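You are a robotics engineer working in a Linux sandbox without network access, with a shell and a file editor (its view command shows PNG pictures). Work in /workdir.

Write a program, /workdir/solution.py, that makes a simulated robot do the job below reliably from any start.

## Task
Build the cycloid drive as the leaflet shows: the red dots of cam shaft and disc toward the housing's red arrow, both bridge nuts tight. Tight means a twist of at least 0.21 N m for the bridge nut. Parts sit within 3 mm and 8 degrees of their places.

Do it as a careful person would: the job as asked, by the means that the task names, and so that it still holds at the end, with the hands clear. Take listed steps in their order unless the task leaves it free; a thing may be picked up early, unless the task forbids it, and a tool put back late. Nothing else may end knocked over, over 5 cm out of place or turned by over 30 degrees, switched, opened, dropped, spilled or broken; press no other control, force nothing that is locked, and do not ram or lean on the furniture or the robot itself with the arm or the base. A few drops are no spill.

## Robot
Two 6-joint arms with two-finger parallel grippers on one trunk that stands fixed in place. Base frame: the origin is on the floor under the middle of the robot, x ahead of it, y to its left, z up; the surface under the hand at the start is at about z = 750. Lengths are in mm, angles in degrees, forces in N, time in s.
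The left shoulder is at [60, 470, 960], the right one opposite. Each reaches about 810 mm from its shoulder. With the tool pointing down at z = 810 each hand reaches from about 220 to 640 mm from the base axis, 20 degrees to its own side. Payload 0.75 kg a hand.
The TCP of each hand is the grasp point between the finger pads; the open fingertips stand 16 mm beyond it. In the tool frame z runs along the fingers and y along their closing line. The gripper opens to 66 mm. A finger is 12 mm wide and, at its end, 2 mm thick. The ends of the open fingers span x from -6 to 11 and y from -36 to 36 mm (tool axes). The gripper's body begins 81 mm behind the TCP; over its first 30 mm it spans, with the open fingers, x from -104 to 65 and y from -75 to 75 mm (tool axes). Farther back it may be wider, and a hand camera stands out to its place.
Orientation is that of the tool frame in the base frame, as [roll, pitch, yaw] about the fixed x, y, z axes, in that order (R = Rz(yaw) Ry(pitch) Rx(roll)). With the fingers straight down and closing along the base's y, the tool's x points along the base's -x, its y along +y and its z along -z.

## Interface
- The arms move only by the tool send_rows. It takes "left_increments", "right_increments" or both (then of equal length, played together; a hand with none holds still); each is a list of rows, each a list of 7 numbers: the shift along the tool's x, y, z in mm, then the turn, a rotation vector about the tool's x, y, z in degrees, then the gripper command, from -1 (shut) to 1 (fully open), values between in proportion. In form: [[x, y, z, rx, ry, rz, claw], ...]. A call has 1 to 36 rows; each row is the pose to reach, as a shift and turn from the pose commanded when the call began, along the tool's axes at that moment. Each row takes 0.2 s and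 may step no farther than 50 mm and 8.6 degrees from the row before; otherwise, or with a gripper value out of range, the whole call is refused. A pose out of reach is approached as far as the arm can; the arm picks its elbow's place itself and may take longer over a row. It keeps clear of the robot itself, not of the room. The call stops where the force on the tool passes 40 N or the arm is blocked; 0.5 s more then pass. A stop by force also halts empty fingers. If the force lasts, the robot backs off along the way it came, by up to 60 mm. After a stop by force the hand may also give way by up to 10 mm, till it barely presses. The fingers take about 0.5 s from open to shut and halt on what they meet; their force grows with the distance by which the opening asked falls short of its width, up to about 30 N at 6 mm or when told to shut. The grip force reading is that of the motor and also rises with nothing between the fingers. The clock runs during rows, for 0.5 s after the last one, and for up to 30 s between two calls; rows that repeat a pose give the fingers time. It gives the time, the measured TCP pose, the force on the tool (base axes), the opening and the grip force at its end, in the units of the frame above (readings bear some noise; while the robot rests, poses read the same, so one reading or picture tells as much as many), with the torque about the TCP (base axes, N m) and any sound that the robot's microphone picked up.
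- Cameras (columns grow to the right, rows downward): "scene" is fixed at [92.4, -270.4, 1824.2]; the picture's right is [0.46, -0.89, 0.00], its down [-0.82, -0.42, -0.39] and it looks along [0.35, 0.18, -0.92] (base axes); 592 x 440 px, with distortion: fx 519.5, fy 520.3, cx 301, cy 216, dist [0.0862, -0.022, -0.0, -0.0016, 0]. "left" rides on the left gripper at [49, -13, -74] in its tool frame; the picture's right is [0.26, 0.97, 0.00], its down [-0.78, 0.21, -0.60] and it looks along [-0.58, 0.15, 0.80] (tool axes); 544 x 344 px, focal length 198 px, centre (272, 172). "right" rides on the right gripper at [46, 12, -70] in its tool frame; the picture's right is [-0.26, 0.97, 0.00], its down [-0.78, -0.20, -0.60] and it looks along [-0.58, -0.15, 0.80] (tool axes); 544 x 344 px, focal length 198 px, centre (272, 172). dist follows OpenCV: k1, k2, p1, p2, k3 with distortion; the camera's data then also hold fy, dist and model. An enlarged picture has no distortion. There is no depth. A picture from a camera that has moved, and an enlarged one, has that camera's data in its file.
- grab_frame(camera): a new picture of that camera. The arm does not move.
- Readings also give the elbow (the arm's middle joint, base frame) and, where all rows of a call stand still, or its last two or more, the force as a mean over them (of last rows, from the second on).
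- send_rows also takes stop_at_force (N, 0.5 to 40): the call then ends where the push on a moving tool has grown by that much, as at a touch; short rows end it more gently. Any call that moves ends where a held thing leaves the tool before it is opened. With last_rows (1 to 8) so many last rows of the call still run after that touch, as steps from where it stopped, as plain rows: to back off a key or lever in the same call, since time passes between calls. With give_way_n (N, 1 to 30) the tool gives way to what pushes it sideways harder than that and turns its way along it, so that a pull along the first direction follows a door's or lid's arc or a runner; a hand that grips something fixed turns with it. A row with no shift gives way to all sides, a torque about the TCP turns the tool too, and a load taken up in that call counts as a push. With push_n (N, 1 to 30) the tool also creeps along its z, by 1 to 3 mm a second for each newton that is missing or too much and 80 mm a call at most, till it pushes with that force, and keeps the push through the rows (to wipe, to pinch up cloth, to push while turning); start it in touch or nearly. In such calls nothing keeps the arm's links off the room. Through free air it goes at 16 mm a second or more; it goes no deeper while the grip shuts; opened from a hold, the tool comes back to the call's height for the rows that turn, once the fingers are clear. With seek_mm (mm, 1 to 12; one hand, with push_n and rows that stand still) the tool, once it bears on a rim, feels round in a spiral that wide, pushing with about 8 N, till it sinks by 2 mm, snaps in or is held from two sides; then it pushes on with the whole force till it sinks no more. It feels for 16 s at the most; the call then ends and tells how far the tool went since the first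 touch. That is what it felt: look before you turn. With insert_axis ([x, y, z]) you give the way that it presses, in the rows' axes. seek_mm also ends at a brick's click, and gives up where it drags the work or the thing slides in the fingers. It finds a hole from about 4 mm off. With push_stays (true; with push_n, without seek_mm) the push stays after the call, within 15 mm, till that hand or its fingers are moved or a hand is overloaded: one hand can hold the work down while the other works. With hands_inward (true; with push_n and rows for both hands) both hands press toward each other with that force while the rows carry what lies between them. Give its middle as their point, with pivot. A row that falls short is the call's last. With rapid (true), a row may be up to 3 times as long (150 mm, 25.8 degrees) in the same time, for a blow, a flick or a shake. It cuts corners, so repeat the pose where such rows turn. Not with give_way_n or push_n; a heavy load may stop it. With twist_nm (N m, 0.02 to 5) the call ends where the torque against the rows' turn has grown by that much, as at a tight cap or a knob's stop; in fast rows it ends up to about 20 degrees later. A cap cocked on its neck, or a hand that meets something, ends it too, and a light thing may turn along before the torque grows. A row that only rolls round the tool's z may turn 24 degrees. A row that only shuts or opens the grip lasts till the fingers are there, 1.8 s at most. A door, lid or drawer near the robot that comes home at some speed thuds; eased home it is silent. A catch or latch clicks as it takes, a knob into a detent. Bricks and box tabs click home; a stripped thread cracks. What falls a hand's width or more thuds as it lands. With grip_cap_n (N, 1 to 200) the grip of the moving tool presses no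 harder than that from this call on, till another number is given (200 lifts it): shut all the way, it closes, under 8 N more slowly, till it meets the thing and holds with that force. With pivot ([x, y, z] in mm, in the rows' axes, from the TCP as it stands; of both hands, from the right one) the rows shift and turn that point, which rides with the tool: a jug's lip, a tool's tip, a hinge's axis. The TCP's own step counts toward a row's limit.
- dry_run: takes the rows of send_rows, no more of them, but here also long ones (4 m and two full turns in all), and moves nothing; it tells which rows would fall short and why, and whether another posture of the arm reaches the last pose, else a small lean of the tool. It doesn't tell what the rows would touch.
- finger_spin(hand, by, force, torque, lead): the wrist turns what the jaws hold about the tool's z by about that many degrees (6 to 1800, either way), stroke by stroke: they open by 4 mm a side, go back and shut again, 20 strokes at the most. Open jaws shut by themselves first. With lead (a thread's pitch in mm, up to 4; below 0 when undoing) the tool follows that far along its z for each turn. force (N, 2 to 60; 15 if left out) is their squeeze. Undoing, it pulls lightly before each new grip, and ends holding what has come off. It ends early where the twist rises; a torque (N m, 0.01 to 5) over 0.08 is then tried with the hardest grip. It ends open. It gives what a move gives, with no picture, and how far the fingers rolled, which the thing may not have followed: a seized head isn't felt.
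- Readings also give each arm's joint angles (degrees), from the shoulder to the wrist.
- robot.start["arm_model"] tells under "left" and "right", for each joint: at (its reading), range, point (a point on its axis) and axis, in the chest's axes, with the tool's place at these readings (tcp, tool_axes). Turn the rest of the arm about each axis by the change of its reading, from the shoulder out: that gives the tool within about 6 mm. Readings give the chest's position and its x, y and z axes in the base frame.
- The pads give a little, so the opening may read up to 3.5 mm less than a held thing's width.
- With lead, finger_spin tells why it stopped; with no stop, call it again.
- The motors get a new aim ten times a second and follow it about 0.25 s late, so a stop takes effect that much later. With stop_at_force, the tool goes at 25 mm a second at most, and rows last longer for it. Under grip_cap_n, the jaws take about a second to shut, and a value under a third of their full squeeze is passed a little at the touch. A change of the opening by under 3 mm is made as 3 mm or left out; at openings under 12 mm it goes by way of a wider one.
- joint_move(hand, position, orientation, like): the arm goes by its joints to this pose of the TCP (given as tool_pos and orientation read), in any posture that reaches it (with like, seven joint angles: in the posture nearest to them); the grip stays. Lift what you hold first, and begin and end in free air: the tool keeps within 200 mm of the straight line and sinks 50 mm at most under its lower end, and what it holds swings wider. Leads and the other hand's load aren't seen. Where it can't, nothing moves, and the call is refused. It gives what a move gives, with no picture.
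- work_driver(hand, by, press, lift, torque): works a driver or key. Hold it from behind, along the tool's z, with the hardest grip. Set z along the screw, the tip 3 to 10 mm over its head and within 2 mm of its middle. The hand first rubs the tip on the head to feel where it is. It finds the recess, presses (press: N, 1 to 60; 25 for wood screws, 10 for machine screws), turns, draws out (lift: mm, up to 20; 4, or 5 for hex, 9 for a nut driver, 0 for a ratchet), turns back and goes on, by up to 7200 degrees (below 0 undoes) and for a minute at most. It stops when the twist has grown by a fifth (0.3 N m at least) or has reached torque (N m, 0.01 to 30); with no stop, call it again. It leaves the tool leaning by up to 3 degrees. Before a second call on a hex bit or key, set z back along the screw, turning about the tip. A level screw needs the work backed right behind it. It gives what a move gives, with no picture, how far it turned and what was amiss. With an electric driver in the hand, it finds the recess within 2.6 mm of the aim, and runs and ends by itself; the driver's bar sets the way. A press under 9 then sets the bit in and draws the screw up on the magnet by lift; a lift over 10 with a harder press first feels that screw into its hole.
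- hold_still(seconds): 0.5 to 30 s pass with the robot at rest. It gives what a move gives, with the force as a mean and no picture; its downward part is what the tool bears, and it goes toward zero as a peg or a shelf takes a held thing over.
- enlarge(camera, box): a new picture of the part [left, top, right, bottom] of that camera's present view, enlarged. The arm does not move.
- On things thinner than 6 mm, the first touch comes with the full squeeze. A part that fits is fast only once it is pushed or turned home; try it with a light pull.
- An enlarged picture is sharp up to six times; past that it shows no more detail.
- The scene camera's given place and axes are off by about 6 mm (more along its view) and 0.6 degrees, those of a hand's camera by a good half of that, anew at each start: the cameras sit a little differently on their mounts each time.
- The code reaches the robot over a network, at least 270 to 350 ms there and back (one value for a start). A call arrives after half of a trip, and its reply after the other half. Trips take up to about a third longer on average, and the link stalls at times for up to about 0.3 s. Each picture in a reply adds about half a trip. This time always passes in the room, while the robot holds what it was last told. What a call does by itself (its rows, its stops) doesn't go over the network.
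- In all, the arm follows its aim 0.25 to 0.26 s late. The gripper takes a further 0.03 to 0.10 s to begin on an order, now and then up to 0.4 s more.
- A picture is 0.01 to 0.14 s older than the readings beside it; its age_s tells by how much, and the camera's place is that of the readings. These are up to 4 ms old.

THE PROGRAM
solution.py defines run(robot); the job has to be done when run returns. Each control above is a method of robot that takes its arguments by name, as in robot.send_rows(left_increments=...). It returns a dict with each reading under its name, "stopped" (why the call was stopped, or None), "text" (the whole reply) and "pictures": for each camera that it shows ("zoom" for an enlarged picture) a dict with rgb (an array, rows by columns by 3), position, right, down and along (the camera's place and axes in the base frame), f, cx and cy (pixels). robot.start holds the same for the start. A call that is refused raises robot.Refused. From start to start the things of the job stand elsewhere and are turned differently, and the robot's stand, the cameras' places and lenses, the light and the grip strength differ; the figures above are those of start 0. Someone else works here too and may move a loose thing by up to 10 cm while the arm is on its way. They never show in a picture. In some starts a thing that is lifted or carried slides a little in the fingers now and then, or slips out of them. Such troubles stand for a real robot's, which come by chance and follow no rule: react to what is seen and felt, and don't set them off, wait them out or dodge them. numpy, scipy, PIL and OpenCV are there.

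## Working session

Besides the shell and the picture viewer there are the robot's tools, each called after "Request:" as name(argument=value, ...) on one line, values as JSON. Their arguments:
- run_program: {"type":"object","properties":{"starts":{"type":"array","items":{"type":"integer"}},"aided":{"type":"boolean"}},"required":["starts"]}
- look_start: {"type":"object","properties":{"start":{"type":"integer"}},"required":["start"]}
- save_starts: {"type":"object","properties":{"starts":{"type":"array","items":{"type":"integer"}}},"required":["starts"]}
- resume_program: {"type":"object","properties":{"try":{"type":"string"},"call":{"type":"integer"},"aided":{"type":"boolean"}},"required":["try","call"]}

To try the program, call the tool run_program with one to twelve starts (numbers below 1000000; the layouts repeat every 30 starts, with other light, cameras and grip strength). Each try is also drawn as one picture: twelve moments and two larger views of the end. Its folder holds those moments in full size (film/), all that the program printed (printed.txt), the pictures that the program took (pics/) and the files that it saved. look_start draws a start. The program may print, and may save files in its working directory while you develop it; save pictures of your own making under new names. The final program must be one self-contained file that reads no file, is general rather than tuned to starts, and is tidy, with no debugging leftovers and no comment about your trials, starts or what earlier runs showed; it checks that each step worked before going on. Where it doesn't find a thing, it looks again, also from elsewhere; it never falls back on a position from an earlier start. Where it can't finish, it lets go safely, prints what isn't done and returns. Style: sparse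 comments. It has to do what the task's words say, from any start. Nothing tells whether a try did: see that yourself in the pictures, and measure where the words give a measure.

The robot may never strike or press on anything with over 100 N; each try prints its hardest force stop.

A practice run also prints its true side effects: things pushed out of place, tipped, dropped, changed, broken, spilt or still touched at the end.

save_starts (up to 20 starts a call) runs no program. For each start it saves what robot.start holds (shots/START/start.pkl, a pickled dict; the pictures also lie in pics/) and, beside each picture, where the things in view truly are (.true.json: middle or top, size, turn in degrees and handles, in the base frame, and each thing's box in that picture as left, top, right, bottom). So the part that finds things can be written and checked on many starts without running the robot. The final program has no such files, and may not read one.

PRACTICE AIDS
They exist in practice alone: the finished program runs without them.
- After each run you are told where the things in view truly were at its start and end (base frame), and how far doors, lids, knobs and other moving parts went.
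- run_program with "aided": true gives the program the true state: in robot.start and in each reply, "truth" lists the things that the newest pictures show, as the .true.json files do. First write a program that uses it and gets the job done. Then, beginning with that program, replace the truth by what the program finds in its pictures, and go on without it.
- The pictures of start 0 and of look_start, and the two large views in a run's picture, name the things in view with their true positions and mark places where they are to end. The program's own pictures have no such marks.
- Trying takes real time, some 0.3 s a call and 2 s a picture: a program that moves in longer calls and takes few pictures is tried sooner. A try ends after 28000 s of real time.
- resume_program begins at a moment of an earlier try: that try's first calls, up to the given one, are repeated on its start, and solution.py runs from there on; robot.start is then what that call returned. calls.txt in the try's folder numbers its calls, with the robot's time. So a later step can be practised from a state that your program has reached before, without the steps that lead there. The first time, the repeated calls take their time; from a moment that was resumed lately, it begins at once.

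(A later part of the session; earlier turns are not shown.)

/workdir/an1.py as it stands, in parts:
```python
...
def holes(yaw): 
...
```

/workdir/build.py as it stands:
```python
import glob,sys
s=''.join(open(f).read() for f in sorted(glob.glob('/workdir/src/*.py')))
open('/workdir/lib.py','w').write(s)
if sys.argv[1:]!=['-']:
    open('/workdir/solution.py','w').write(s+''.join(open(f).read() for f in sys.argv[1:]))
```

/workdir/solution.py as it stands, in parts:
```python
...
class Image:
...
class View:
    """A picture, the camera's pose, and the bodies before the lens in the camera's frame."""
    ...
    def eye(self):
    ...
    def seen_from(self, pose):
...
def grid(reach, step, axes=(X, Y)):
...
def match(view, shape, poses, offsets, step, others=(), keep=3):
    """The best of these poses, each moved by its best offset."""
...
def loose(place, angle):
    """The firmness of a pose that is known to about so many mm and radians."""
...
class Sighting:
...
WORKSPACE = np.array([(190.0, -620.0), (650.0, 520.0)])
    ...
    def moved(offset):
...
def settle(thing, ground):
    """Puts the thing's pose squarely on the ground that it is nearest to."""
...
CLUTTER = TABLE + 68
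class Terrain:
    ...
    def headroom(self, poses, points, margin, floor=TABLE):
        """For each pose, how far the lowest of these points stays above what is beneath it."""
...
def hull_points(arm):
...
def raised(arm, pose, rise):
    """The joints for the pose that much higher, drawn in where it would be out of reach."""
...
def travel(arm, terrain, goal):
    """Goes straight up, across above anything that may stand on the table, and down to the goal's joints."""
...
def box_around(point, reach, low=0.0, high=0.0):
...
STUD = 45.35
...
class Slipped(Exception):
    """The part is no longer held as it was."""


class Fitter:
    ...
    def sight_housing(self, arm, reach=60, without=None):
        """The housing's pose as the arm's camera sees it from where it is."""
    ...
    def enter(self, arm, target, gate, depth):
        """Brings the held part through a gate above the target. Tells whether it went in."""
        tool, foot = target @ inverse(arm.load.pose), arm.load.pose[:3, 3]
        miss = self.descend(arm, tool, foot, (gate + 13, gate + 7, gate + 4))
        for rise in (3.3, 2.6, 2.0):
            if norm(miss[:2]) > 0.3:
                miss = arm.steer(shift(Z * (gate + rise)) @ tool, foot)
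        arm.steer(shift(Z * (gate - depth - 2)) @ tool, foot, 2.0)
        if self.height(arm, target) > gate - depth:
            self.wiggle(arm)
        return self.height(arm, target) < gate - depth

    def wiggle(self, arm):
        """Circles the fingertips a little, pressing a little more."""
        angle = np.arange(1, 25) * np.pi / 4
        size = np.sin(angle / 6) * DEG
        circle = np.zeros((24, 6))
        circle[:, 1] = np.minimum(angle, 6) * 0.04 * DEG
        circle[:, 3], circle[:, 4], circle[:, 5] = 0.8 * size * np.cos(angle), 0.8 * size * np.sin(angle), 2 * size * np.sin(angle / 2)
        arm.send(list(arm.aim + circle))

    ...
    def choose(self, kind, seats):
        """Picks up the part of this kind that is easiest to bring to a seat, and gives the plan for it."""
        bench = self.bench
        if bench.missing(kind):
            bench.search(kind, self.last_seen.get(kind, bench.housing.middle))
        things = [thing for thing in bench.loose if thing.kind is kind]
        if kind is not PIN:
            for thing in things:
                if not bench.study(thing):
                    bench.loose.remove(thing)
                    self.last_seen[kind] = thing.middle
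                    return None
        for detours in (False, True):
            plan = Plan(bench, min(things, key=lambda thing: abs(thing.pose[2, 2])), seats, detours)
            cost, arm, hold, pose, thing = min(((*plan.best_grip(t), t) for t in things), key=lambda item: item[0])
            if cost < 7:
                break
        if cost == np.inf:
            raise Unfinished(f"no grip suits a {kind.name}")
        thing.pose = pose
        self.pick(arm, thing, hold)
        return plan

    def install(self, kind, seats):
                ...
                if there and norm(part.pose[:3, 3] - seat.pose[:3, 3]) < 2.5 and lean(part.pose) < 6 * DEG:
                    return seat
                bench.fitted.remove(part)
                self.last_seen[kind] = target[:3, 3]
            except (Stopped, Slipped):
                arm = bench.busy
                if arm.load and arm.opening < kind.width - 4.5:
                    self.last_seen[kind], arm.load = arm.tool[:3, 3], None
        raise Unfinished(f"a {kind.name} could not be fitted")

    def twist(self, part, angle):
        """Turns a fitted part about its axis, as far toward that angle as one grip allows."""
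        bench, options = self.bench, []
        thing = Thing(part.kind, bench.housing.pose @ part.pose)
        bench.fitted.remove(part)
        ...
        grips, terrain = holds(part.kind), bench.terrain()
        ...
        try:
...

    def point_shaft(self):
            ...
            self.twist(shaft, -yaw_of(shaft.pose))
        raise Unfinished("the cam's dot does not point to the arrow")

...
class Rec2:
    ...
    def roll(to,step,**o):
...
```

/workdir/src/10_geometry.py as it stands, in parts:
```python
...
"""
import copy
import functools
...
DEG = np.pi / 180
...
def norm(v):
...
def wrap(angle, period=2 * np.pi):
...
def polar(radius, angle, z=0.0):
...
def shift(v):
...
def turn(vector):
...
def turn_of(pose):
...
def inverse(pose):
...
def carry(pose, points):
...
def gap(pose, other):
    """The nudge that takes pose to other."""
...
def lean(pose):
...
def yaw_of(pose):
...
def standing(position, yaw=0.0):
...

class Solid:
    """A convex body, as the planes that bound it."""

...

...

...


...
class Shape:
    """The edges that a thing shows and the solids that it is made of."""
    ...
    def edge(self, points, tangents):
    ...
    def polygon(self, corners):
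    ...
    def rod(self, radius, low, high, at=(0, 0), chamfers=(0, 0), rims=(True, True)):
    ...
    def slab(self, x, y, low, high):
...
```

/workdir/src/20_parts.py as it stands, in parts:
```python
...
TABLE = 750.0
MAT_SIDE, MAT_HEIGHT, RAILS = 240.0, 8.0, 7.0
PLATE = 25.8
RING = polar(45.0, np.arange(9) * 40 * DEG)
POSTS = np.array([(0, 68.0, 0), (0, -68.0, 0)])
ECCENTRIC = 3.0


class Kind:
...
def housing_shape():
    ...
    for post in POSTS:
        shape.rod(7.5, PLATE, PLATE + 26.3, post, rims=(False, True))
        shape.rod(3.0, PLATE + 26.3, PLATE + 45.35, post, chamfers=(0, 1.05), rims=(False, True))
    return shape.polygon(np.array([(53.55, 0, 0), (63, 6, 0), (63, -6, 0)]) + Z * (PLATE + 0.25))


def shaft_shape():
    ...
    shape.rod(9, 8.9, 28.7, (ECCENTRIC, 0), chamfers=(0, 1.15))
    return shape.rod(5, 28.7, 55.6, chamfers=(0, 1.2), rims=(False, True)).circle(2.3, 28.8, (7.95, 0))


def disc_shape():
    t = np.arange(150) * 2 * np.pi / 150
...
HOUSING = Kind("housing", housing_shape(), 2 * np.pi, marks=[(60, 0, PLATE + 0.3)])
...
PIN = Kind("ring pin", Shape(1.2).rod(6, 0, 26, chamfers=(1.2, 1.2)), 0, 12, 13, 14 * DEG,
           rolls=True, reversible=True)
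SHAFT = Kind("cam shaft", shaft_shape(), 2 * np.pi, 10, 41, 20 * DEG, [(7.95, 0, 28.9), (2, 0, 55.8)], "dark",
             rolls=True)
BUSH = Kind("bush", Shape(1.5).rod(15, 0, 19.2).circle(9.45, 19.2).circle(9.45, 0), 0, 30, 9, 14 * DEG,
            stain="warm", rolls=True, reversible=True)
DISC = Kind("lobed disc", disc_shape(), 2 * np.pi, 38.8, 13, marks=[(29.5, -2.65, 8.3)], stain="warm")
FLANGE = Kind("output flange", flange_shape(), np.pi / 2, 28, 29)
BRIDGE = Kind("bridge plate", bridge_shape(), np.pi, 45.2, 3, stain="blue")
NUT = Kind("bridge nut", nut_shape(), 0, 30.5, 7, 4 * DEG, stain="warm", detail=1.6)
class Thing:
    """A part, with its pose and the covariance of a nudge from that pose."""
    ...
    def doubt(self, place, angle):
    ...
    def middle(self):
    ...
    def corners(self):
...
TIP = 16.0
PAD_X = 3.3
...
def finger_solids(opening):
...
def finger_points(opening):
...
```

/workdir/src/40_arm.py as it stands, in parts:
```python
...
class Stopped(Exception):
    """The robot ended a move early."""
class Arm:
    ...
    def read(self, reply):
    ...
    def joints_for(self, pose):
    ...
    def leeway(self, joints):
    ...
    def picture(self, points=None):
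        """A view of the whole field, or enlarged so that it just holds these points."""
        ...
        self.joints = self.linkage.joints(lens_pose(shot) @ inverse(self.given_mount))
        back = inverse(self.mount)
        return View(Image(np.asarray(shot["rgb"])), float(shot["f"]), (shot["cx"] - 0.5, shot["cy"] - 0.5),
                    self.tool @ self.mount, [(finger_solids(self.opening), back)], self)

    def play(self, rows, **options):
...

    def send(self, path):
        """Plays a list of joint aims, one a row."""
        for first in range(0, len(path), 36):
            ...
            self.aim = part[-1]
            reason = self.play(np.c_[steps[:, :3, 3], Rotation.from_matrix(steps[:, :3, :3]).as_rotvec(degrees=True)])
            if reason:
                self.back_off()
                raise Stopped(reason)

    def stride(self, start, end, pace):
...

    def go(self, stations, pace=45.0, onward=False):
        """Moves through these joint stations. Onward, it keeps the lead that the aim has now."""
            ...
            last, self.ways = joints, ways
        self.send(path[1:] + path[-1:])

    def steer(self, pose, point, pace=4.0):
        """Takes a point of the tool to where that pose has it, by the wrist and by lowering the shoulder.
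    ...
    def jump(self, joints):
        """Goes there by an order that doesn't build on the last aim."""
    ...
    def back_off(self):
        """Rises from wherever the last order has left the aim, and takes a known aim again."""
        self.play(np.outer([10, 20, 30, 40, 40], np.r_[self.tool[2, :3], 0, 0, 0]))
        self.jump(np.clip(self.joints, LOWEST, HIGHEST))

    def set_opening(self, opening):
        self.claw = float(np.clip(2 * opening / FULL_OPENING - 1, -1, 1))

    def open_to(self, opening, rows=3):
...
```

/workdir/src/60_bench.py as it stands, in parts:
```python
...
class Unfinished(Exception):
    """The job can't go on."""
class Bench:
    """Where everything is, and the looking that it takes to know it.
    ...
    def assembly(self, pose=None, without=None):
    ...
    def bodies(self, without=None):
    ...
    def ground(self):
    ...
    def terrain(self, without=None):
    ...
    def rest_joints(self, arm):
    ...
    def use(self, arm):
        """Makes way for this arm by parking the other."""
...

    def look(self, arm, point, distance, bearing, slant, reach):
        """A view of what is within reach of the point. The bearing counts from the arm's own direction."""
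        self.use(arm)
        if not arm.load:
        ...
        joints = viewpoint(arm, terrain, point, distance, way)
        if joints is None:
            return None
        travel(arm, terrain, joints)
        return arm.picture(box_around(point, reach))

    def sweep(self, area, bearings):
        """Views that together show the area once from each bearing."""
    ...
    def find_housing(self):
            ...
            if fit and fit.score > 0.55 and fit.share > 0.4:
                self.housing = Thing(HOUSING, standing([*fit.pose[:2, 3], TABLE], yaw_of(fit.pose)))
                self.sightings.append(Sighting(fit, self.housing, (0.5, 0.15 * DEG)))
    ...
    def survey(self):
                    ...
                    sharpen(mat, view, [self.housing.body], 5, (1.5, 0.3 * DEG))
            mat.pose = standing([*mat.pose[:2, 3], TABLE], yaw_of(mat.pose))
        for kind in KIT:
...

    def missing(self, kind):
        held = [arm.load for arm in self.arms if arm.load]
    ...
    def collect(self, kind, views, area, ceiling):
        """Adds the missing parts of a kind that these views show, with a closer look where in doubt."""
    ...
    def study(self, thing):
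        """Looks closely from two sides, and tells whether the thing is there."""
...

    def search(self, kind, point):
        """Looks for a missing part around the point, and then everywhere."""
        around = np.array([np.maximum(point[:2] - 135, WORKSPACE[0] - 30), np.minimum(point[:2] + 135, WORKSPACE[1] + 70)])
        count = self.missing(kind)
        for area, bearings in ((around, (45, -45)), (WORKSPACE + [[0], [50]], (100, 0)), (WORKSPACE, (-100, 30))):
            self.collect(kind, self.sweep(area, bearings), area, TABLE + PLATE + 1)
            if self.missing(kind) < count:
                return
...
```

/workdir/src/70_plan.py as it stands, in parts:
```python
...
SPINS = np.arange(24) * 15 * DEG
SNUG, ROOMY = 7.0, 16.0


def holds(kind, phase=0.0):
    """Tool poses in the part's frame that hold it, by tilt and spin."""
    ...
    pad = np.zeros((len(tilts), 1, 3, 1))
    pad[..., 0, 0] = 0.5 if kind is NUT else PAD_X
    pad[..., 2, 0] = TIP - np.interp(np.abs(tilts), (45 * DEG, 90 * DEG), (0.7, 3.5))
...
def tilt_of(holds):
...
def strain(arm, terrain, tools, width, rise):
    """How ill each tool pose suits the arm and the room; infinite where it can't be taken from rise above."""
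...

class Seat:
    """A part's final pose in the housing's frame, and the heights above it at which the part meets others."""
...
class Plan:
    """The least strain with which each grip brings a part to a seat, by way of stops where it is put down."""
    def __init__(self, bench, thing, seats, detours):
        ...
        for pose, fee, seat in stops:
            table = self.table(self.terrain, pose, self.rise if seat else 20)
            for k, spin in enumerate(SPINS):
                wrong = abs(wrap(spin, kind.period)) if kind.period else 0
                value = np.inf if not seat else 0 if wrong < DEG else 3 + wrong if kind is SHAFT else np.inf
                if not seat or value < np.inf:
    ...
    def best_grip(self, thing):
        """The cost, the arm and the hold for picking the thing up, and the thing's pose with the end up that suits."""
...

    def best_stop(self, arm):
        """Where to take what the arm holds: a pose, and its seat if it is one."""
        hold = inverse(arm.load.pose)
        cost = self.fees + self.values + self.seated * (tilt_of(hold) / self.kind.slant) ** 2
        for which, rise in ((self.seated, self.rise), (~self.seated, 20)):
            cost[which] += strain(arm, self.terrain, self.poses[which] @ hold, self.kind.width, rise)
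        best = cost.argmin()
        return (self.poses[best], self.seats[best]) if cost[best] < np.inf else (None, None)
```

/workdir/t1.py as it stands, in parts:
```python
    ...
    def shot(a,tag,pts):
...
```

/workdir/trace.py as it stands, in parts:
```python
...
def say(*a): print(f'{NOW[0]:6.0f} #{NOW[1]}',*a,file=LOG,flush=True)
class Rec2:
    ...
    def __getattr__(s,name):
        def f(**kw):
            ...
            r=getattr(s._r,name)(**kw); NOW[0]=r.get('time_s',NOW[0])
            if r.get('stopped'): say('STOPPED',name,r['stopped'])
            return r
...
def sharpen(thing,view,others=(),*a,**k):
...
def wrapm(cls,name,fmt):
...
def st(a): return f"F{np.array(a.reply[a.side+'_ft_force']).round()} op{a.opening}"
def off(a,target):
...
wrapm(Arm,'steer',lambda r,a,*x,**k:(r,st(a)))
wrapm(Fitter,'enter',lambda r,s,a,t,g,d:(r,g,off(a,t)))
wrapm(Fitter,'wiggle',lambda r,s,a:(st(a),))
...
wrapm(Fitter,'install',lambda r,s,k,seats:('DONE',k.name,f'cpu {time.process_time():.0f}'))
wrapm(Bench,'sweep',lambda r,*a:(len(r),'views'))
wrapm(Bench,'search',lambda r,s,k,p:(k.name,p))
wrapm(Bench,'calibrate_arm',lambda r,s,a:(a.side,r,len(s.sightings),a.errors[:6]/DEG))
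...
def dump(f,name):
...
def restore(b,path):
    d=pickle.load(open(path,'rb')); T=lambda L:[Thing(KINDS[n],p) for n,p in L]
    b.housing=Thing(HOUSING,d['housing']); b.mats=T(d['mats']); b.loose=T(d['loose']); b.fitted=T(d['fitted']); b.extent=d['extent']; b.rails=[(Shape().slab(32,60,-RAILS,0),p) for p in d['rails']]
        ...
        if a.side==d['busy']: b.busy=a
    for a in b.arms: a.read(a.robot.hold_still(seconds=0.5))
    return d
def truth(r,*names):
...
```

View /workdir/v/m2.png

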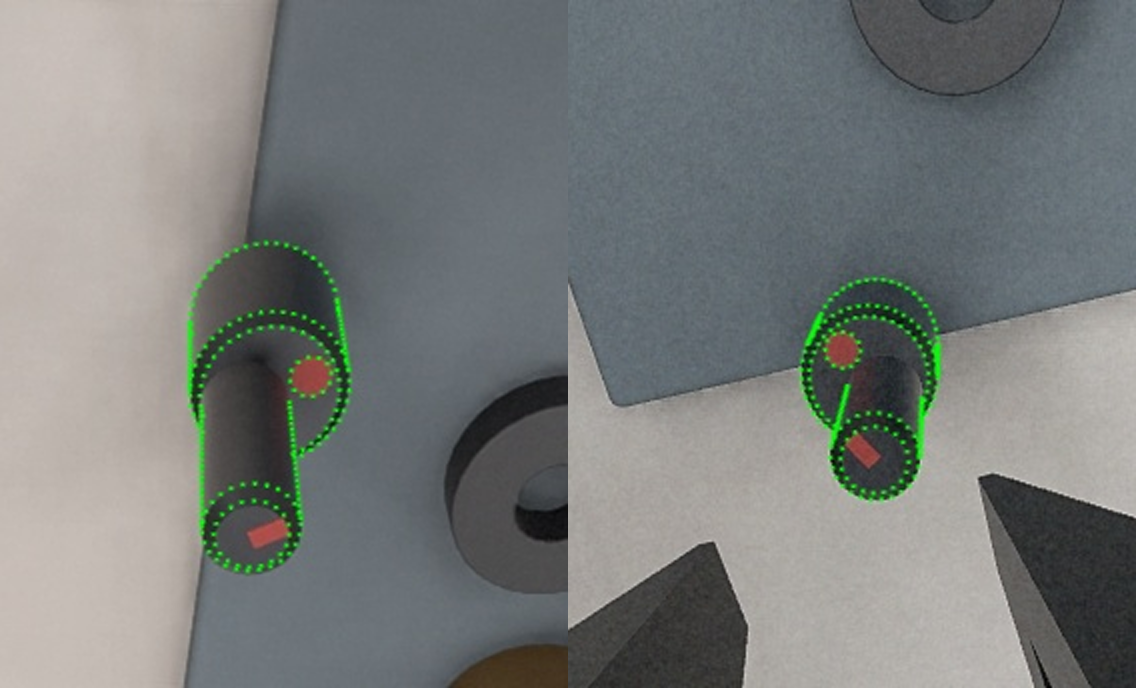

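```bash
cd /workdir && cp -r src src_bak1 && python3 - <<'E'
def sub(p,*pairs):
    s=open(p).read()
    for a,b in pairs:
        assert s.count(a)==1,(p,a,s.count(a))
        s=s.replace(a,b)
    open(p,'w').write(s)
sub('src/20_parts.py',
("""    return shape.rod(5, 28.7, 55.6, chamfers=(0, 1.2), rims=(False, True)).circle(2.3, 28.8, (7.95, 0))
""","""    shape.rod(5, 28.7, 55.6, chamfers=(0, 1.2), rims=(False, True)).circle(2.3, 28.8, (7.95, 0))
    bar = Shape(0.6).polygon(np.array([(0, 0.95, 55.7), (3.7, 0.95, 55.7), (3.7, -0.95, 55.7), (0, -0.95, 55.7)]))
    return shape.edge(bar.points, bar.tangents)
"""),
("ECCENTRIC = 3.0\n","ECCENTRIC = 3.0\nBRIDGE_LEVEL, NUT_LEVEL, STUD = 26.3, 36.3, 45.35\n"),
("""PLATE, PLATE + 26.3, post""","""PLATE, PLATE + BRIDGE_LEVEL, post"""),
("""PLATE + 26.3, PLATE + 45.35, post""","""PLATE + BRIDGE_LEVEL, PLATE + STUD, post"""))
sub('src/40_arm.py',
("""        back = inverse(self.mount)
        return View(Image(np.asarray(shot["rgb"])), float(shot["f"]), (shot["cx"] - 0.5, shot["cy"] - 0.5),
                    self.tool @ self.mount, [(finger_solids(self.opening), back)], self)
""","""        screens = [(finger_solids(self.opening), np.eye(4))] + ([self.load.body] if self.load else [])
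        return View(Image(np.asarray(shot["rgb"])), float(shot["f"]), (shot["cx"] - 0.5, shot["cy"] - 0.5),
                    self.tool @ self.mount, [(shape, inverse(self.mount) @ pose) for shape, pose in screens], self)
"""),
('''    def send(self, path):
        """Plays a list of joint aims, one a row."""''','''    def send(self, path, **options):
        """Plays a list of joint aims, one a row. Tells whether a growing twist ended it."""'''),
("""            reason = self.play(np.c_[steps[:, :3, 3], Rotation.from_matrix(steps[:, :3, :3]).as_rotvec(degrees=True)])
            if reason:
                self.back_off()
                raise Stopped(reason)
""","""            turns = Rotation.from_matrix(steps[:, :3, :3]).as_rotvec(degrees=True)
            reason = self.play(np.c_[steps[:, :3, 3], turns], **options)
            if reason and "torque grew" in reason:
                self.aim, self.ways = self.joints, np.zeros(6)
                return True
            if reason:
                self.back_off()
                raise Stopped(reason)
        return False
"""),
("def go(self, stations, pace=45.0, onward=False):","def go(self, stations, pace=45.0, onward=False, **options):"),
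("        self.send(path[1:] + path[-1:])","        return self.send(path[1:] + path[-1:], **options)"),
("""        self.play(np.outer([10, 20, 30, 40, 40], np.r_[self.tool[2, :3], 0, 0, 0]))
""","""        if not self.load:
            self.set_opening(self.opening + 12)
        self.play(np.outer([0, 0, 10, 20, 30, 40, 40], np.r_[self.tool[2, :3], 0, 0, 0]))
"""),
("""    def set_opening(self""",'''    def twist_felt(self, count):
        """The mean of so many readings of the torque about the upright."""
        replies = [self.reply] + [self.robot.hold_still(seconds=0.5) for _ in range(count - 1)]
        return np.mean([reply[self.side + "_ft_torque"][2] for reply in replies])

    def set_opening(self'''))
sub('src/60_bench.py',
('''    def look(self, arm, point, distance, bearing, slant, reach):
        """A view of what is within reach of the point. The bearing counts from the arm's own direction."""
''','''    def face(self, arm, point, distance, bearing, slant):
        """Brings the camera before the point, if it can. The bearing counts from the arm's own direction."""
'''),
("""        if joints is None:
            return None
        travel(arm, terrain, joints)
        return arm.picture(box_around(point, reach))
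""",'''        if joints is not None:
            travel(arm, terrain, joints)
        return joints is not None

    def look(self, arm, point, distance, bearing, slant, reach):
        """A view of what is within reach of the point, or None."""
        return arm.picture(box_around(point, reach)) if self.face(arm, point, distance, bearing, slant) else None
'''),
("""    def missing(self, kind):""",'''    def sight_housing(self, arm, reach):
        """The housing's pose as the arm's camera sees it from where it is; None if it has been moved."""
        view = arm.picture(box_around(self.housing.pose[:3, 3] + Z * PLATE, reach))
        seen = Thing(HOUSING, self.housing.pose, np.array([3, 3, 0.8]), np.array([0.3, 0.3, 1.5]) * DEG)
        if sharpen(seen, view, [part.body for part in self.assembly()], 7, least=0.5).score <= 0.5:
            return self.follow_housing(arm)
        self.housing.pose = upright(seen.pose, TABLE)
        return seen.pose

    def follow_housing(self, arm):
        was = self.housing.pose
        for bearing in (0, 70, -70, 140):
            view = self.look(arm, was[:3, 3] + Z * PLATE, 280, bearing, 20, 170)
            if not view:
                continue
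            found, fits = [], []
            for pose in (was @ turn(Z * yaw) for yaw in np.arange(-60, 61, 4) * DEG):
                found += match(view, HOUSING.shape, [pose], grid(120, 3), 3, [p.body for p in self.assembly(pose)])
            for _, pose in sorted(found, key=lambda item: -item[0])[:6]:
                seen = Thing(HOUSING, pose, np.array([5, 5, 1]), np.array([0.3, 0.3, 4]) * DEG)
                fits.append(sharpen(seen, view, [part.body for part in self.assembly(pose)], 6))
            best = max(fits, key=lambda fit: fit.score * min(1, 4 * fit.share), default=None)
            if best and best.score > 0.55 and best.share > 0.15:
                self.housing.pose = upright(best.pose, TABLE)
                return
        raise Unfinished("the housing was lost from sight")

    def missing(self, kind):'''),
('''    def search(self, kind, point):
        """Looks for a missing part around the point, and then everywhere."""
        around = np.array([np.maximum(point[:2] - 135, WORKSPACE[0] - 30), np.minimum(point[:2] + 135, WORKSPACE[1] + 70)])
        count = self.missing(kind)
        for area, bearings in ((around, (45, -45)), (WORKSPACE + [[0], [50]], (100, 0)), (WORKSPACE, (-100, 30))):
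            self.collect(kind, self.sweep(area, bearings), area, TABLE + PLATE + 1)
''','''    def search_near(self, kind, point):
        area = np.array([np.maximum(point[:2] - 135, WORKSPACE[0] - 30), np.minimum(point[:2] + 135, WORKSPACE[1] + 70)])
        self.collect(kind, self.sweep(area, (45, -45)), area, TABLE + PLATE + 1)

    def search(self, kind):
        count = self.missing(kind)
        for area, bearings in ((WORKSPACE + [[0], [50]], (100, 0)), (WORKSPACE, (-100, 30))):
            self.collect(kind, self.sweep(area, bearings), area, TABLE + PLATE + 1)
'''),
("Thing(HOUSING, standing([*fit.pose[:2, 3], TABLE], yaw_of(fit.pose)))","Thing(HOUSING, upright(fit.pose, TABLE))"),
("standing([*mat.pose[:2, 3], TABLE], yaw_of(mat.pose))","upright(mat.pose, TABLE)"))
sub('src/10_geometry.py',
("""class Solid:""",'''def upright(pose, z):
    return standing([*pose[:2, 3], z], yaw_of(pose))


class Solid:'''))
sub('src/70_plan.py',
("0.5 if kind is NUT else PAD_X","0 if kind is NUT else PAD_X"),
("SNUG, ROOMY = 7.0, 16.0\n","SNUG, ROOMY = 7.0, 16.0\nNOTCH = 7.5 * DEG\n"),
('''class Seat:''','''def best_turn(terrain, thing, angle, arms, grips):
    """The arm and the hold that turn the thing well toward that angle in one grip, and the turns on the way."""
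    turns = np.array([turn(Z * spin) for spin in np.linspace(0, angle, int(abs(angle) / NOTCH) + 2)])
    repeats, options = (len(turns) - 1) / np.arange(1, len(turns)), []
    for rank, arm in enumerate(arms):
        cost = strain(arm, terrain, thing.pose @ turns[:, None] @ grips, thing.kind.width, 25)
        cost = np.maximum.accumulate(cost)[1:] + (tilt_of(grips) / (12 * DEG)) ** 2 + 4 * repeats[:, None] + rank
        last, hold = np.unravel_index(cost.argmin(), cost.shape)
        options.append((cost.min(), arm, grips[hold], turns[:last + 2]))
    cost, *best = min(options, key=lambda item: item[0])
    if cost == np.inf:
        raise Unfinished(f"no grip can turn the {thing.kind.name}")
    return best


class Seat:'''),
("""            table = self.table(self.terrain, pose, self.rise if seat else 20)
""","""            table = self.table(self.terrain, pose, self.rise if seat else 20)
            if seat and kind is NUT:
                table = np.max([np.roll(table, k, -1) for k in range(6)], 0)
"""),
('''    def best_stop(self, arm):
        """Where to take what the arm holds: a pose, and its seat if it is one."""
        hold = inverse(arm.load.pose)
        cost = self.fees + self.values + self.seated * (tilt_of(hold) / self.kind.slant) ** 2
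''','''    def best_stop(self, arm, aside=False):
        """Where to take what the arm holds: a pose, and its seat if it is one. Aside, any free spot will do."""
        hold = inverse(arm.load.pose)
        cost = self.fees + self.values + self.seated * (tilt_of(hold) / self.kind.slant) ** 2
        if aside:
            cost = np.where(self.seated, np.inf, self.fees.astype(float))
'''),
("""        return (self.poses[best], self.seats[best]) if cost[best] < np.inf else (None, None)""",
"""        if cost[best] == np.inf:
            raise Unfinished(f"the {self.kind.name} can't be put anywhere")
        return self.poses[best], self.seats[best]"""))
E
cat > src/80_job.py <<'E'


# ---------------------------------------------------------------- handling parts

RETRIES = np.r_[np.zeros((2, 3)), polar(1.0, np.arange(6) * 120 * DEG + np.repeat([0, 60 * DEG], 3))]
THREAD, PITCH, STROKE = 6.0, 1.0, -300 * DEG
SNUG_TWIST, TIGHT_TWIST = 0.1, 0.33


class Slipped(Exception):
    """The part is no longer held as it was."""


class Hands:
    """The moves that pick up, put down, insert and turn parts."""

    def __init__(self, robot):
        self.bench = Bench(robot)
        self.lost = {}

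    def descend(self, arm, pose, point, rises):
        """Lowers a point of the tool to these heights above where the pose has it, and gives the last miss."""
        arm.go([raised(arm, pose, rises[0])], 12)
        return [arm.steer(shift(Z * rise) @ pose, point) for rise in rises[1:]][-1]

    def grip(self, arm, thing, hold, part=None):
        """Shuts the fingers on a loose thing, or on a fitted part, where a last look shows it. Gives its pose."""
        bench, kind, part = self.bench, thing.kind, part or thing
        bench.use(arm)
        tool, pad = thing.pose @ hold, carry(inverse(hold), Z * kind.level)
        roomy = bench.terrain(part).headroom(tool, finger_points(kind.width + ROOMY), 3) > 0.3
        arm.set_opening(kind.width + (ROOMY if roomy else SNUG))
        over = thing.corners[:, 2].max() - carry(tool, finger_points(kind.width))[:, 2].min()
        travel(arm, bench.terrain(), raised(arm, tool, over + 20))
        seen = Thing(kind, thing.pose, np.array([4, 4, 1.5]), np.array([1.5, 1.5, 3]) * DEG)
        fit = sharpen(seen, arm.picture(box_around(thing.middle, kind.span / 2 + 9)), bench.bodies(part), 9)
        if fit.score < 0.42 or norm(seen.middle - thing.middle) > 9:
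            return None
        tool = seen.pose @ hold
        if norm(self.descend(arm, tool, pad, (max(over + 3, 14), 6, 1))) > 1.5:
            arm.steer(tool, pad)
        arm.open_to(0)
        if not kind.width - 4.5 < arm.opening < kind.width + 2.5:
            self.release(arm, kind.width + ROOMY)
            return None
        return seen.pose

    def release(self, arm, opening):
        arm.open_to(opening)
        arm.load = None
        arm.go([raised(arm, arm.tool, 15), raised(arm, arm.tool, 42)], (8, 20))

    def pick(self, arm, thing, hold):
        pose = self.grip(arm, thing, hold)
        self.bench.loose.remove(thing)
        if pose is None:
            self.lost[thing.kind] = thing.middle
            return
        arm.load = Thing(thing.kind, inverse(arm.tool) @ pose)
        arm.load.pose = shift(-Y * carry(arm.load.pose, Z * thing.kind.level)) @ arm.load.pose
        self.origin = thing.middle
        if thing.kind is BRIDGE:
            self.bench.rails.append((Shape().slab(32, 60, -RAILS, 0), thing.pose))

    def feel(self, arm):
        """Makes sure that the fingers still hold their part."""
        if arm.opening < arm.load.kind.width - 4.5:
            self.lost[arm.load.kind], arm.load = (arm.tool[:3, 3] + self.origin) / 2, None
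            raise Slipped

    def inspect(self, arm):
        """Measures how the part lies between the fingers, and tells whether that is as it was thought to."""
        self.feel(arm)
        load, was = arm.load, arm.load.pose
        box = box_around(load.middle, min(load.kind.span / 2, 45) + 2, -12, 12)
        view = arm.picture(carry(arm.tool, box)).seen_from(arm.mount)
        view.screens = view.screens[:1]
        for reach, pitches in ((4, (0,)), (10, (0, -10, 10, -20, 20)), (14, np.arange(-60, 61, 8))):
            load.doubt(np.array([reach / 2, 0.4, reach / 2]), np.array([1.5, reach, 2]) * DEG)
            if sharpen(load, view, (), reach, turns=np.outer(pitches, Y * DEG), least=0.48).score > 0.48:
                return norm(load.pose[:3, 3] - was[:3, 3]) < 4 and norm(load.pose[:3, 2] - was[:3, 2]) < 4 * DEG
        raise Slipped

    def height(self, arm, target):
        """How far the held part is above the target."""
        self.feel(arm)
        return (arm.tool @ arm.load.pose)[2, 3] - target[2, 3]

    def set_down(self, arm, pose, blind=False):
        bench, load = self.bench, arm.load
        thing = Thing(load.kind, pose)
        settle(thing, bench.ground())
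        travel(arm, bench.terrain(), raised(arm, thing.pose @ inverse(load.pose), 25))
        if not blind and not self.inspect(arm):
            return
        self.descend(arm, thing.pose @ inverse(load.pose), load.pose[:3, 3], (12, 4, 0, -3))
        if self.height(arm, thing.pose) > 4 and not blind:
            bench.rails.append((Shape().rod(25, 0, 40), upright(thing.pose, TABLE)))
            raise Slipped
        thing.pose = arm.tool @ load.pose
        settle(thing, bench.ground())
        bench.loose.append(thing)
        self.release(arm, load.kind.width + 22)

    def wiggle(self, arm):
        """Circles the fingertips a little, pressing a little more."""
        angle = np.arange(1, 25) * np.pi / 4
        size, circle = np.sin(angle / 6) * DEG, np.zeros((24, 6))
        circle[:, 1] = np.minimum(angle, 6) * 0.04 * DEG
        circle[:, 3:] = size[:, None] * np.c_[0.8 * np.cos(angle), 0.8 * np.sin(angle), 2 * np.sin(angle / 2)]
        arm.send(list(arm.aim + circle))

    def enter(self, arm, target, gate, depth=2.5):
        """Brings the held part through a gate above the target. Tells whether it went in."""
        tool, foot = target @ inverse(arm.load.pose), arm.load.pose[:3, 3]
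        miss = self.descend(arm, tool, foot, (gate + 14, gate + 8, gate + 4))
        for rise in (3.3, 2.6, 2.0):
            if norm(miss[:2]) > 0.6:
                miss = arm.steer(shift(Z * (gate + rise)) @ tool, foot)
        arm.steer(shift(Z * (gate - depth - 2)) @ tool, foot, 2.0)
        if self.height(arm, target) > gate - depth:
            self.wiggle(arm)
        return self.height(arm, target) < gate - depth

    def press(self, arm, target):
        """Pushes the held part down to the target. Tells whether it got there."""
        tool, rises = target @ inverse(arm.load.pose), np.arange(self.height(arm, target), 0, -6)[1:]
        arm.go([raised(arm, tool, rise) for rise in [*rises, -3]], 3, onward=True)
        if self.height(arm, target) > 2.5:
            arm.steer(shift(Z * -3) @ tool, arm.load.pose[:3, 3])
        if self.height(arm, target) > 2.5:
            self.wiggle(arm)
        return self.height(arm, target) < 3

    def mesh(self, arm, target):
        """Turns the flange on the shaft bit by bit, till its pins drop into the disc's holes."""
        for spin in sorted(np.arange(-40, 46, 5) * DEG, key=abs)[1:]:
            turned = target @ turn(Z * spin)
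            joints = raised(arm, turned @ inverse(arm.load.pose), 11)
            if arm.leeway(joints) > -3 * DEG:
                arm.go([raised(arm, arm.tool, 6), joints], 10)
                if self.press(arm, turned):
                    return True
        return False

    def start_thread(self, arm, target, turns):
        """Turns the held nut onto its stud, and tells whether it then withstands a light pull."""
        self.enter(arm, target, STUD - NUT_LEVEL)
        arm.go(arm.joints_for(shift(Z * (THREAD - 4)) @ target @ turns @ inverse(arm.load.pose)))
        before = self.height(arm, target)
        arm.go([raised(arm, arm.tool, 11)], 4)
        return self.height(arm, target) < min(before + 3, THREAD + 3)

    def insert(self, arm, pose, seat):
        """Takes the held part to this pose in the housing's frame. Gives the housing's pose if it got there."""
        bench, load, kind = self.bench, arm.load, arm.load.kind
        if kind is NUT:
            grips = np.array([turn(Z * spin) for spin in SPINS]) @ inverse(load.pose)
            _, hold, turns = best_turn(bench.terrain(), Thing(NUT, bench.housing.pose @ pose), STROKE, [arm], grips)
            pose = pose @ hold @ load.pose
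        for offset in RETRIES:
            tool = bench.housing.pose @ pose @ inverse(load.pose)
            over = CLUTTER + 14 - carry(tool, hull_points(arm))[:, 2].min()
            travel(arm, bench.terrain(), raised(arm, tool, max(over, seat.gates[0] + 25)))
            if not self.inspect(arm):
                return None
            housing = bench.sight_housing(arm, 65 if kind.radius < 20 and kind is not NUT else 90)
            if housing is None:
                return None
            target = housing @ shift(offset) @ pose
            if kind is NUT:
                done = self.start_thread(arm, target, turns)
            else:
                done = (all(self.enter(arm, target, gate) for gate in seat.gates)
                        and (self.press(arm, target) or kind is FLANGE and self.mesh(arm, target)))
            if done:
                return housing
        raise Unfinished(f"the {kind.name} does not go in")

    def measure(self, part, housing=None):
        """Corrects a fitted part's pose by a look at it, and tells whether it is where it was thought to be."""
        bench, kind = self.bench, part.kind
        for bearing in (None, 0, 70, -70):
            arm = bench.busy
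            if bearing is not None:
                bench.face(arm, carry(bench.housing.pose, part.middle), 170, bearing, 20)
            if bearing is not None or housing is None:
                housing = bench.sight_housing(arm, 75)
            if housing is None:
                continue
            seen = Thing(kind, housing @ part.pose, 1.5, np.array([2, 2, 10]) * DEG)
            others = [(HOUSING.shape, housing)] + [other.body for other in bench.assembly(housing, part)]
            spins = np.outer((0, 12, -12, 24, -24, 36, -36) if kind is SHAFT else (0,), Z * DEG)
            view = arm.picture(box_around(seen.middle, kind.span / 2 + 5))
            score, pose = sharpen(seen, view, others, 3, turns=spins).score, inverse(housing) @ seen.pose
            if score > 0.42 and norm(pose[:3, 3] - part.pose[:3, 3]) < 2.8 and lean(pose) < 6 * DEG:
                part.pose = standing(part.pose[:3, 3], yaw_of(pose))
                return True
        return False

    def grip_to_turn(self, part, angle):
        """Grips a fitted part. Gives the arm, and the tool's poses for turning it toward that angle."""
        bench = self.bench
        for _ in range(4):
            thing = Thing(part.kind, bench.housing.pose @ part.pose)
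            arms = sorted(bench.arms, key=lambda arm: arm is not bench.busy)
            arm, hold, turns = best_turn(bench.terrain(part), thing, angle, arms, holds(part.kind).reshape(-1, 4, 4))
            pose = self.grip(arm, thing, hold, part)
            if pose is not None:
                return arm, upright(pose, thing.pose[2, 3]) @ turns @ hold
            self.measure(part)
        raise Unfinished(f"the fitted {part.kind.name} can't be gripped")

    def twist(self, part, angle):
        """Turns a fitted part about its axis, as far toward that angle as one grip allows."""
        arm, tools = self.grip_to_turn(part, angle)
        motions = tools @ inverse(tools[0])
        arm.go(arm.joints_for(motions[1:] @ arm.tool), onward=True)
        part.pose = part.pose @ turn(turn_of(motions[-1]))
        self.release(arm, part.kind.width + SNUG + 2)

    def stroke(self, arm, stations):
        """Turns the held nut on through these joints, in short steps where it bears. Tells whether it is tight."""
        while len(stations):
            arm.go(stations[:1])
            stations, twist = stations[1:], arm.twist_felt(1)
            if twist > TIGHT_TWIST - 0.05 and arm.twist_felt(4) > TIGHT_TWIST:
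                return True
            if twist < SNUG_TWIST and len(stations):
                arm.go(stations, twist_nm=SNUG_TWIST)
                stations = stations[np.linalg.norm(stations - arm.joints, axis=1).argmin() + 1:]
        return False

    def screw_down(self, nut):
        """Turns a started nut, stroke by stroke, till it is tight."""
        arm, tools = self.grip_to_turn(nut, STROKE)
        sink = (len(tools) - 1) * NOTCH / (2 * np.pi) * PITCH
        for _ in range(int(2 * THREAD / sink) + 2):
            stations = arm.joints_for(tools)
            tight = self.stroke(arm, stations[1:])
            fall = shift(-Z * np.clip(nut.pose[2, 3] - PLATE - NUT_LEVEL, 0, THREAD if tight else sink))
            nut.pose, tools = fall @ nut.pose, fall @ tools
            arm.open_to(NUT.width + 13)
            if tight:
                break
            arm.go(arm.joints_for(tools)[::-1])
            arm.open_to(0)
        self.release(arm, NUT.width + 13)
        arm.jump(arm.joints)
        return tight and self.measure(nut)


# ---------------------------------------------------------------- the job

class Fitter(Hands):
    """The leaflet's steps. Each can be called again, and goes on from where the work stands."""

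    plan = None

    def fitted(self, kind):
        return [part for part in self.bench.fitted if part.kind is kind]

    def fetch(self, kind, seats):
        """Picks up the part of this kind that is easiest to bring to a seat."""
        bench = self.bench
        if kind in self.lost:
            bench.search_near(kind, self.lost.pop(kind))
        if not any(thing.kind is kind for thing in bench.loose):
            bench.search(kind)
        things = [thing for thing in bench.loose if thing.kind is kind]
        for detours in (False, True):
            self.plan = Plan(bench, min(things, key=lambda thing: abs(thing.pose[2, 2])), seats, detours)
            cost, thing = min(((self.plan.best_grip(thing)[0], thing) for thing in things), key=lambda item: item[0])
            if cost < 7:
                break
        if kind is not PIN or cost == np.inf:
            if not bench.study(thing):
                bench.loose.remove(thing)
                self.lost[kind] = thing.middle
                return
            self.plan = Plan(bench, thing, seats, True)
        cost, arm, hold, thing.pose = self.plan.best_grip(thing)
        if cost == np.inf:
            raise Unfinished(f"no grip suits a {kind.name}")
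        self.pick(arm, thing, hold)

    def replan(self, arm, seats):
        self.plan = Plan(self.bench, Thing(arm.load.kind, arm.tool @ arm.load.pose), seats, True)

    def deliver(self, arm, seats):
        """Takes the held part to a seat, or to a spot where it can be gripped better."""
        bench, kind = self.bench, arm.load.kind
        if self.plan is None:
            self.replan(arm, seats)
        plan, self.plan = self.plan, None
        pose, seat = plan.best_stop(arm)
        if seat is None:
            self.set_down(arm, pose)
            return
        part = Thing(kind, inverse(plan.housing) @ pose)
        housing = self.insert(arm, part.pose, seat)
        if housing is None:
            return
        part.pose = standing(seat.pose[:3, 3] + Z * (THREAD - 0.5) * (kind is NUT),
                             yaw_of(inverse(housing) @ arm.tool @ arm.load.pose))
        bench.fitted.append(part)
        self.release(arm, kind.width + SNUG + 2)
        if not self.measure(part, housing if kind is PIN else None):
            bench.fitted.remove(part)
            self.lost[kind] = carry(housing, part.middle)

    def install(self, kind, seats):
        """Brings a part of this kind to each of the seats."""
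        bench, self.seats, doubts = self.bench, seats, 0
        for _ in range(24 + 8 * len(seats)):
            free = [seat for seat in seats
                    if all(norm(part.pose[:2, 3] - seat.pose[:2, 3]) > 5 for part in self.fitted(kind))]
            if not free:
                return
            try:
                if not bench.busy.load:
                    self.fetch(kind, free)
                elif doubts > 2:
                    self.put_aside(bench.busy)
                else:
                    self.deliver(bench.busy, free)
            except (Stopped, Slipped):
                doubts += 1
            doubts *= bool(bench.busy.load)
        raise Unfinished(f"a {kind.name} could not be fitted")

    def put_aside(self, arm):
        self.replan(arm, self.seats)
        self.set_down(arm, self.plan.best_stop(arm, aside=True)[0], blind=True)

    def take_off(self, part):
        arm, tools = self.grip_to_turn(part, NOTCH)
        self.bench.fitted.remove(part)
        arm.load = Thing(part.kind, inverse(arm.tool) @ self.bench.housing.pose @ part.pose)
        self.origin = arm.tool[:3, 3]
        self.put_aside(arm)

    def cam_error(self):
        shaft, = self.fitted(SHAFT)
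        if not self.measure(shaft):
            raise Unfinished("the cam shaft is not in its place")
        return yaw_of(shaft.pose)

    def point_cam(self, tolerance):
        for attempt in range(8):
            error = self.cam_error()
            if abs(error) < tolerance + attempt * 0.4 * DEG:
                return
            self.twist(*self.fitted(SHAFT), -error)
        raise Unfinished("the cam's dot does not point to the arrow")

    def fit_pins(self):
        self.install(PIN, [Seat(hole - 8 * Z, 0, (8,)) for hole in RING])

    def fit_shaft(self):
        self.install(SHAFT, [Seat(-8.9 * Z, 0, (8.9,))])
        self.point_cam(5 * DEG)

    def fit_bush(self):
        self.install(BUSH, [Seat(ECCENTRIC * X, 0, (46.7, 19.8))])
        self.point_cam(5 * DEG)

    def fit_disc(self):
        self.install(DISC, [Seat(ECCENTRIC * X, 0, (19.2,))])

    def fit_flange(self):
        for _ in range(4):
            for flange in self.fitted(FLANGE):
                self.take_off(flange)
            self.point_cam(2.5 * DEG)
            self.install(FLANGE, [Seat(2.7 * Z, 0, (26.7,))])
            if abs(self.cam_error()) < 6.5 * DEG:
                return
        raise Unfinished("the cam turns away from the arrow under the flange")

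    def fit_bridge(self):
        self.install(BRIDGE, [Seat(BRIDGE_LEVEL * Z, 0, (STUD - BRIDGE_LEVEL,))])

    def fit_nuts(self):
        self.install(NUT, [Seat(post + NUT_LEVEL * Z, 0, (STUD - NUT_LEVEL,)) for post in POSTS])
        first, second = self.fitted(NUT)
        for nut in (second, first, second):
            if not (self.screw_down(nut) or self.screw_down(nut)):
                raise Unfinished("a bridge nut does not get tight")

    def withdraw(self):
        """Puts down what a hand still holds, and clears the work."""
        bench = self.bench
        arm = bench.busy
        with contextlib.suppress(Unfinished, Stopped, Slipped, arm.robot.Refused):
            if arm.load:
                self.put_aside(arm)
        with contextlib.suppress(Stopped, arm.robot.Refused):
            travel(arm, bench.terrain(), bench.rest_joints(arm))
E
cat > src/90_run.py <<'E'


def run(robot):
    fitter = Fitter(robot)
    steps = [("finding the parts", fitter.bench.survey), ("the ring pins", fitter.fit_pins),
             ("the cam shaft", fitter.fit_shaft), ("the bush", fitter.fit_bush), ("the disc", fitter.fit_disc),
             ("the flange", fitter.fit_flange), ("the bridge", fitter.fit_bridge), ("the nuts", fitter.fit_nuts)]
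    stops = 0
    while steps:
        try:
            steps[0][1]()
            steps.pop(0)
        except (Stopped, Slipped, Unfinished, robot.Refused) as trouble:
            stops += 1
            if stops > 4 or isinstance(trouble, Unfinished):
                print(f"Not done: {', '.join(name for name, _ in steps)}; {trouble}.")
                break
    fitter.withdraw()
    if not steps:
        print("The drive is built and both nuts are tight.")
E
sed -i 's/^import copy/import contextlib\nimport copy/' src/10_geometry.py
python3 - <<'E'
s=open('/workdir/trace.py').read()
a=s.index("wrapm(Fitter,'enter'"); b=s.index("wrapm(Bench,'sweep'")
s=s[:a]+'''wrapm(Hands,'enter',lambda r,s,a,t,g,d=0:(r,g,off(a,t)))
wrapm(Hands,'wiggle',lambda r,s,a:(st(a),))
wrapm(Hands,'press',lambda r,s,a,t:(r,off(a,t),st(a)))
wrapm(Hands,'mesh',lambda r,s,a,t:(r,off(a,t),st(a)))
wrapm(Hands,'start_thread',lambda r,s,a,t,u:(r,len(u),off(a,t),st(a)))
wrapm(Hands,'stroke',lambda r,s,a,q:(r,len(q),a.reply[a.side+'_ft_torque'],'z',round(a.tool[2,3]-TABLE-PLATE-NUT_LEVEL-TIP,1),st(a)))
wrapm(Arm,'twist_felt',lambda r,a,n:(n,round(r,2),round((a.aim-a.joints)[5]/DEG,1)))
wrapm(Hands,'screw_down',lambda r,s,n:(r,))
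wrapm(Hands,'insert',lambda r,s,a,p,seat:(r is not None,st(a)))
wrapm(Hands,'grip',lambda r,s,a,t,h,p=None:(a.side,t.kind.name,t.middle.round(),'lean',round(lean(t.pose)/DEG),'tilt',round(float(tilt_of(h))/DEG),None if r is None else gap(a.tool,r@h)/U,st(a)))
wrapm(Hands,'inspect',lambda r,s,a:(r,carry(a.load.pose,Z*a.load.kind.level),a.load.pose[:3,2]))
wrapm(Hands,'set_down',lambda r,s,a,p,blind=0:(p[:3,3],round(lean(p)/DEG),blind))
wrapm(Hands,'measure',lambda r,s,p,h=None:(r,p.kind.name,'yaw',round(yaw_of(p.pose)/DEG,1),TRUTH[0] if p.kind is not PIN else ''))
wrapm(Hands,'twist',lambda r,s,p,an:(round(an/DEG),))
wrapm(Fitter,'install',lambda r,s,k,seats:('DONE',k.name,f'cpu {time.process_time():.0f}'))
wrapm(Fitter,'take_off',lambda r,s,p:())
wrapm(Bench,'follow_housing',lambda r,s,a:(s.housing.pose[:3,3],yaw_of(s.housing.pose)/DEG))
wrapm(Bench,'search_near',lambda r,s,k,p:(k.name,p))
wrapm(Plan,'best_stop',lambda r,s,a,aside=0:(a.side,'seat' if r[1] else 'spot',r[0][:3,3].round(),round(lean(r[0])/DEG)))
'''+s[b:]
s=s.replace("wrapm(Bench,'search',lambda r,s,k,p:(k.name,p))","wrapm(Bench,'search',lambda r,s,k:(k.name,))")
s=s.replace("            if r.get('stopped')","""            tr={t['name']:t for t in r.get('truth',[]) or []}
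            if 'drive housing' in tr: TRUTH[0]={n.split()[-1]:round(float(wrap((tr[n]['yaw']-tr['drive housing']['yaw'])*DEG)/DEG)) for n in('cam shaft','lobed disc','output flange') if n in tr}
            if r.get('stopped')""")
s=s.replace("d=pickle.load(open(path,'rb')); T=","d=pickle.load(open(path,'rb')); NOW[1]=d['call']; T=")
s=s.replace("    for a in b.arms: a.read(a.robot.hold_still(seconds=0.5))\n","    for a in b.arms: a.read(a.robot.hold_still(seconds=0.5))\n")
s+='''
def staged(name):
    f=getattr(Fitter,name)
    def g(s): f(s); dump(s,name[4:])
    setattr(Fitter,name,g)
for n in ('pins','shaft','bush','disc','flange','bridge','nuts'): staged('fit_'+n)
_ft=Fitter.fetch
def fetch(s,kind,seats): dump(s,f'f{NOW[1]}'); return _ft(s,kind,seats)
Fitter.fetch=fetch
_run=run
def run(robot):
    try: _run(Rec2(robot))
    except Exception: say(traceback.format_exc()); print('CRASH',traceback.format_exc()[-300:])
def resume(robot,path,*names):
    f=Fitter(Rec2(robot)); restore(f.bench,path)
    try:
        for n in names: getattr(f,'fit_'+n)()
        f.withdraw()
    except Exception: say(traceback.format_exc()); print('FAILED',traceback.format_exc()[-300:])
'''
open('/workdir/trace.py','w').write(s)
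E
cat > t7.py <<'E'
def run(robot): resume(robot,'/workdir/runs/018_start18/state_bridge.pkl','nuts')
E
python3 build.py trace.py t7.py && python3 -m pyflakes solution.py 2>&1 | head; python3 -c "import ast;ast.parse(open('solution.py').read())"
```

```text
python3.13: No module named pyflakes
```

Request:
resume_program(try="018_start18", call=613, aided=true)

```text
start 18: the program ran to its end; ended at 2006 s after 292 calls; force stops 0; side effects: none; picture: runs/022_start18/film.png
truly, at the start (base frame, mm): drive housing middle [408.0, -87.0, 786.0], turned 15.0 degrees; ring pin middle [320.0, 309.0, 771.0], turned -179.0 degrees; ring pin middle [483.0, 165.0, 771.0], turned 117.0 degrees; ring pin middle [431.0, 254.0, 771.0], turned 119.0 degrees; ring pin middle [408.0, 168.0, 771.0], turned -140.0 degrees; ring pin middle [442.0, 323.0, 763.0], turned -66.0 degrees; ring pin middle [310.0, 240.0, 771.0], turned 149.0 degrees; ring pin middle [353.0, 305.0, 771.0], turned -106.0 degrees; ring pin middle [429.0, 289.0, 771.0], turned 43.0 degrees; ring pin middle [273.0, 236.0, 763.0], turned 127.0 degrees; cam shaft middle [324.0, 73.0, 786.0], turned -149.0 degrees; bronze bush middle [387.0, 124.0, 768.0], turned -74.0 degrees; lobed disc middle [300.0, -320.0, 768.0], turned 103.0 degrees; output flange middle [371.0, -453.0, 779.0], turned 35.0 degrees; bridge plate middle [457.0, -362.0, 770.0], turned -85.0 degrees; bridge nut middle [481.0, 294.0, 765.0], turned 82.0 degrees
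truly, at the end (base frame, mm): drive housing middle [405.0, -86.0, 786.0], turned 13.0 degrees; ring pin middle [380.0, -48.0, 781.0], turned 84.0 degrees; ring pin middle [362.0, -72.0, 781.0], turned 86.0 degrees; ring pin middle [410.0, -41.0, 781.0], turned 173.0 degrees; ring pin middle [437.0, -55.0, 781.0], turned 26.0 degrees; lobed disc middle [405.0, -89.0, 786.0], turned 14.0 degrees; output flange middle [405.0, -85.0, 799.0], turned 104.0 degrees; bridge plate middle [405.0, -85.0, 807.0], turned -167.0 degrees; bridge nut middle [471.0, -70.0, 820.0], turned -177.0 degrees; bridge nut middle [339.0, -101.0, 820.0], turned -1.0 degrees; kitting board middle [388.0, -368.0, 757.0], turned -85.0 degrees; table scale tare button middle [494.0, 570.0, 769.0], slid to -0.0 (shut 0.0, open 2.0); grey plug middle [278.0, -720.0, 765.0], turned -90.0 degrees; grey lead middle [376.0, -744.0, 761.0]; grey plug middle [278.0, -768.0, 765.0], turned -90.0 degrees; table scale middle [580.0, 625.0, 759.0], turned -90.0 degrees
truly, parts that move: table scale tare button slides from 0 (shut) to 2 (open) mm: -0 at the start, -0 to -0 on the way, -0 at the end
```

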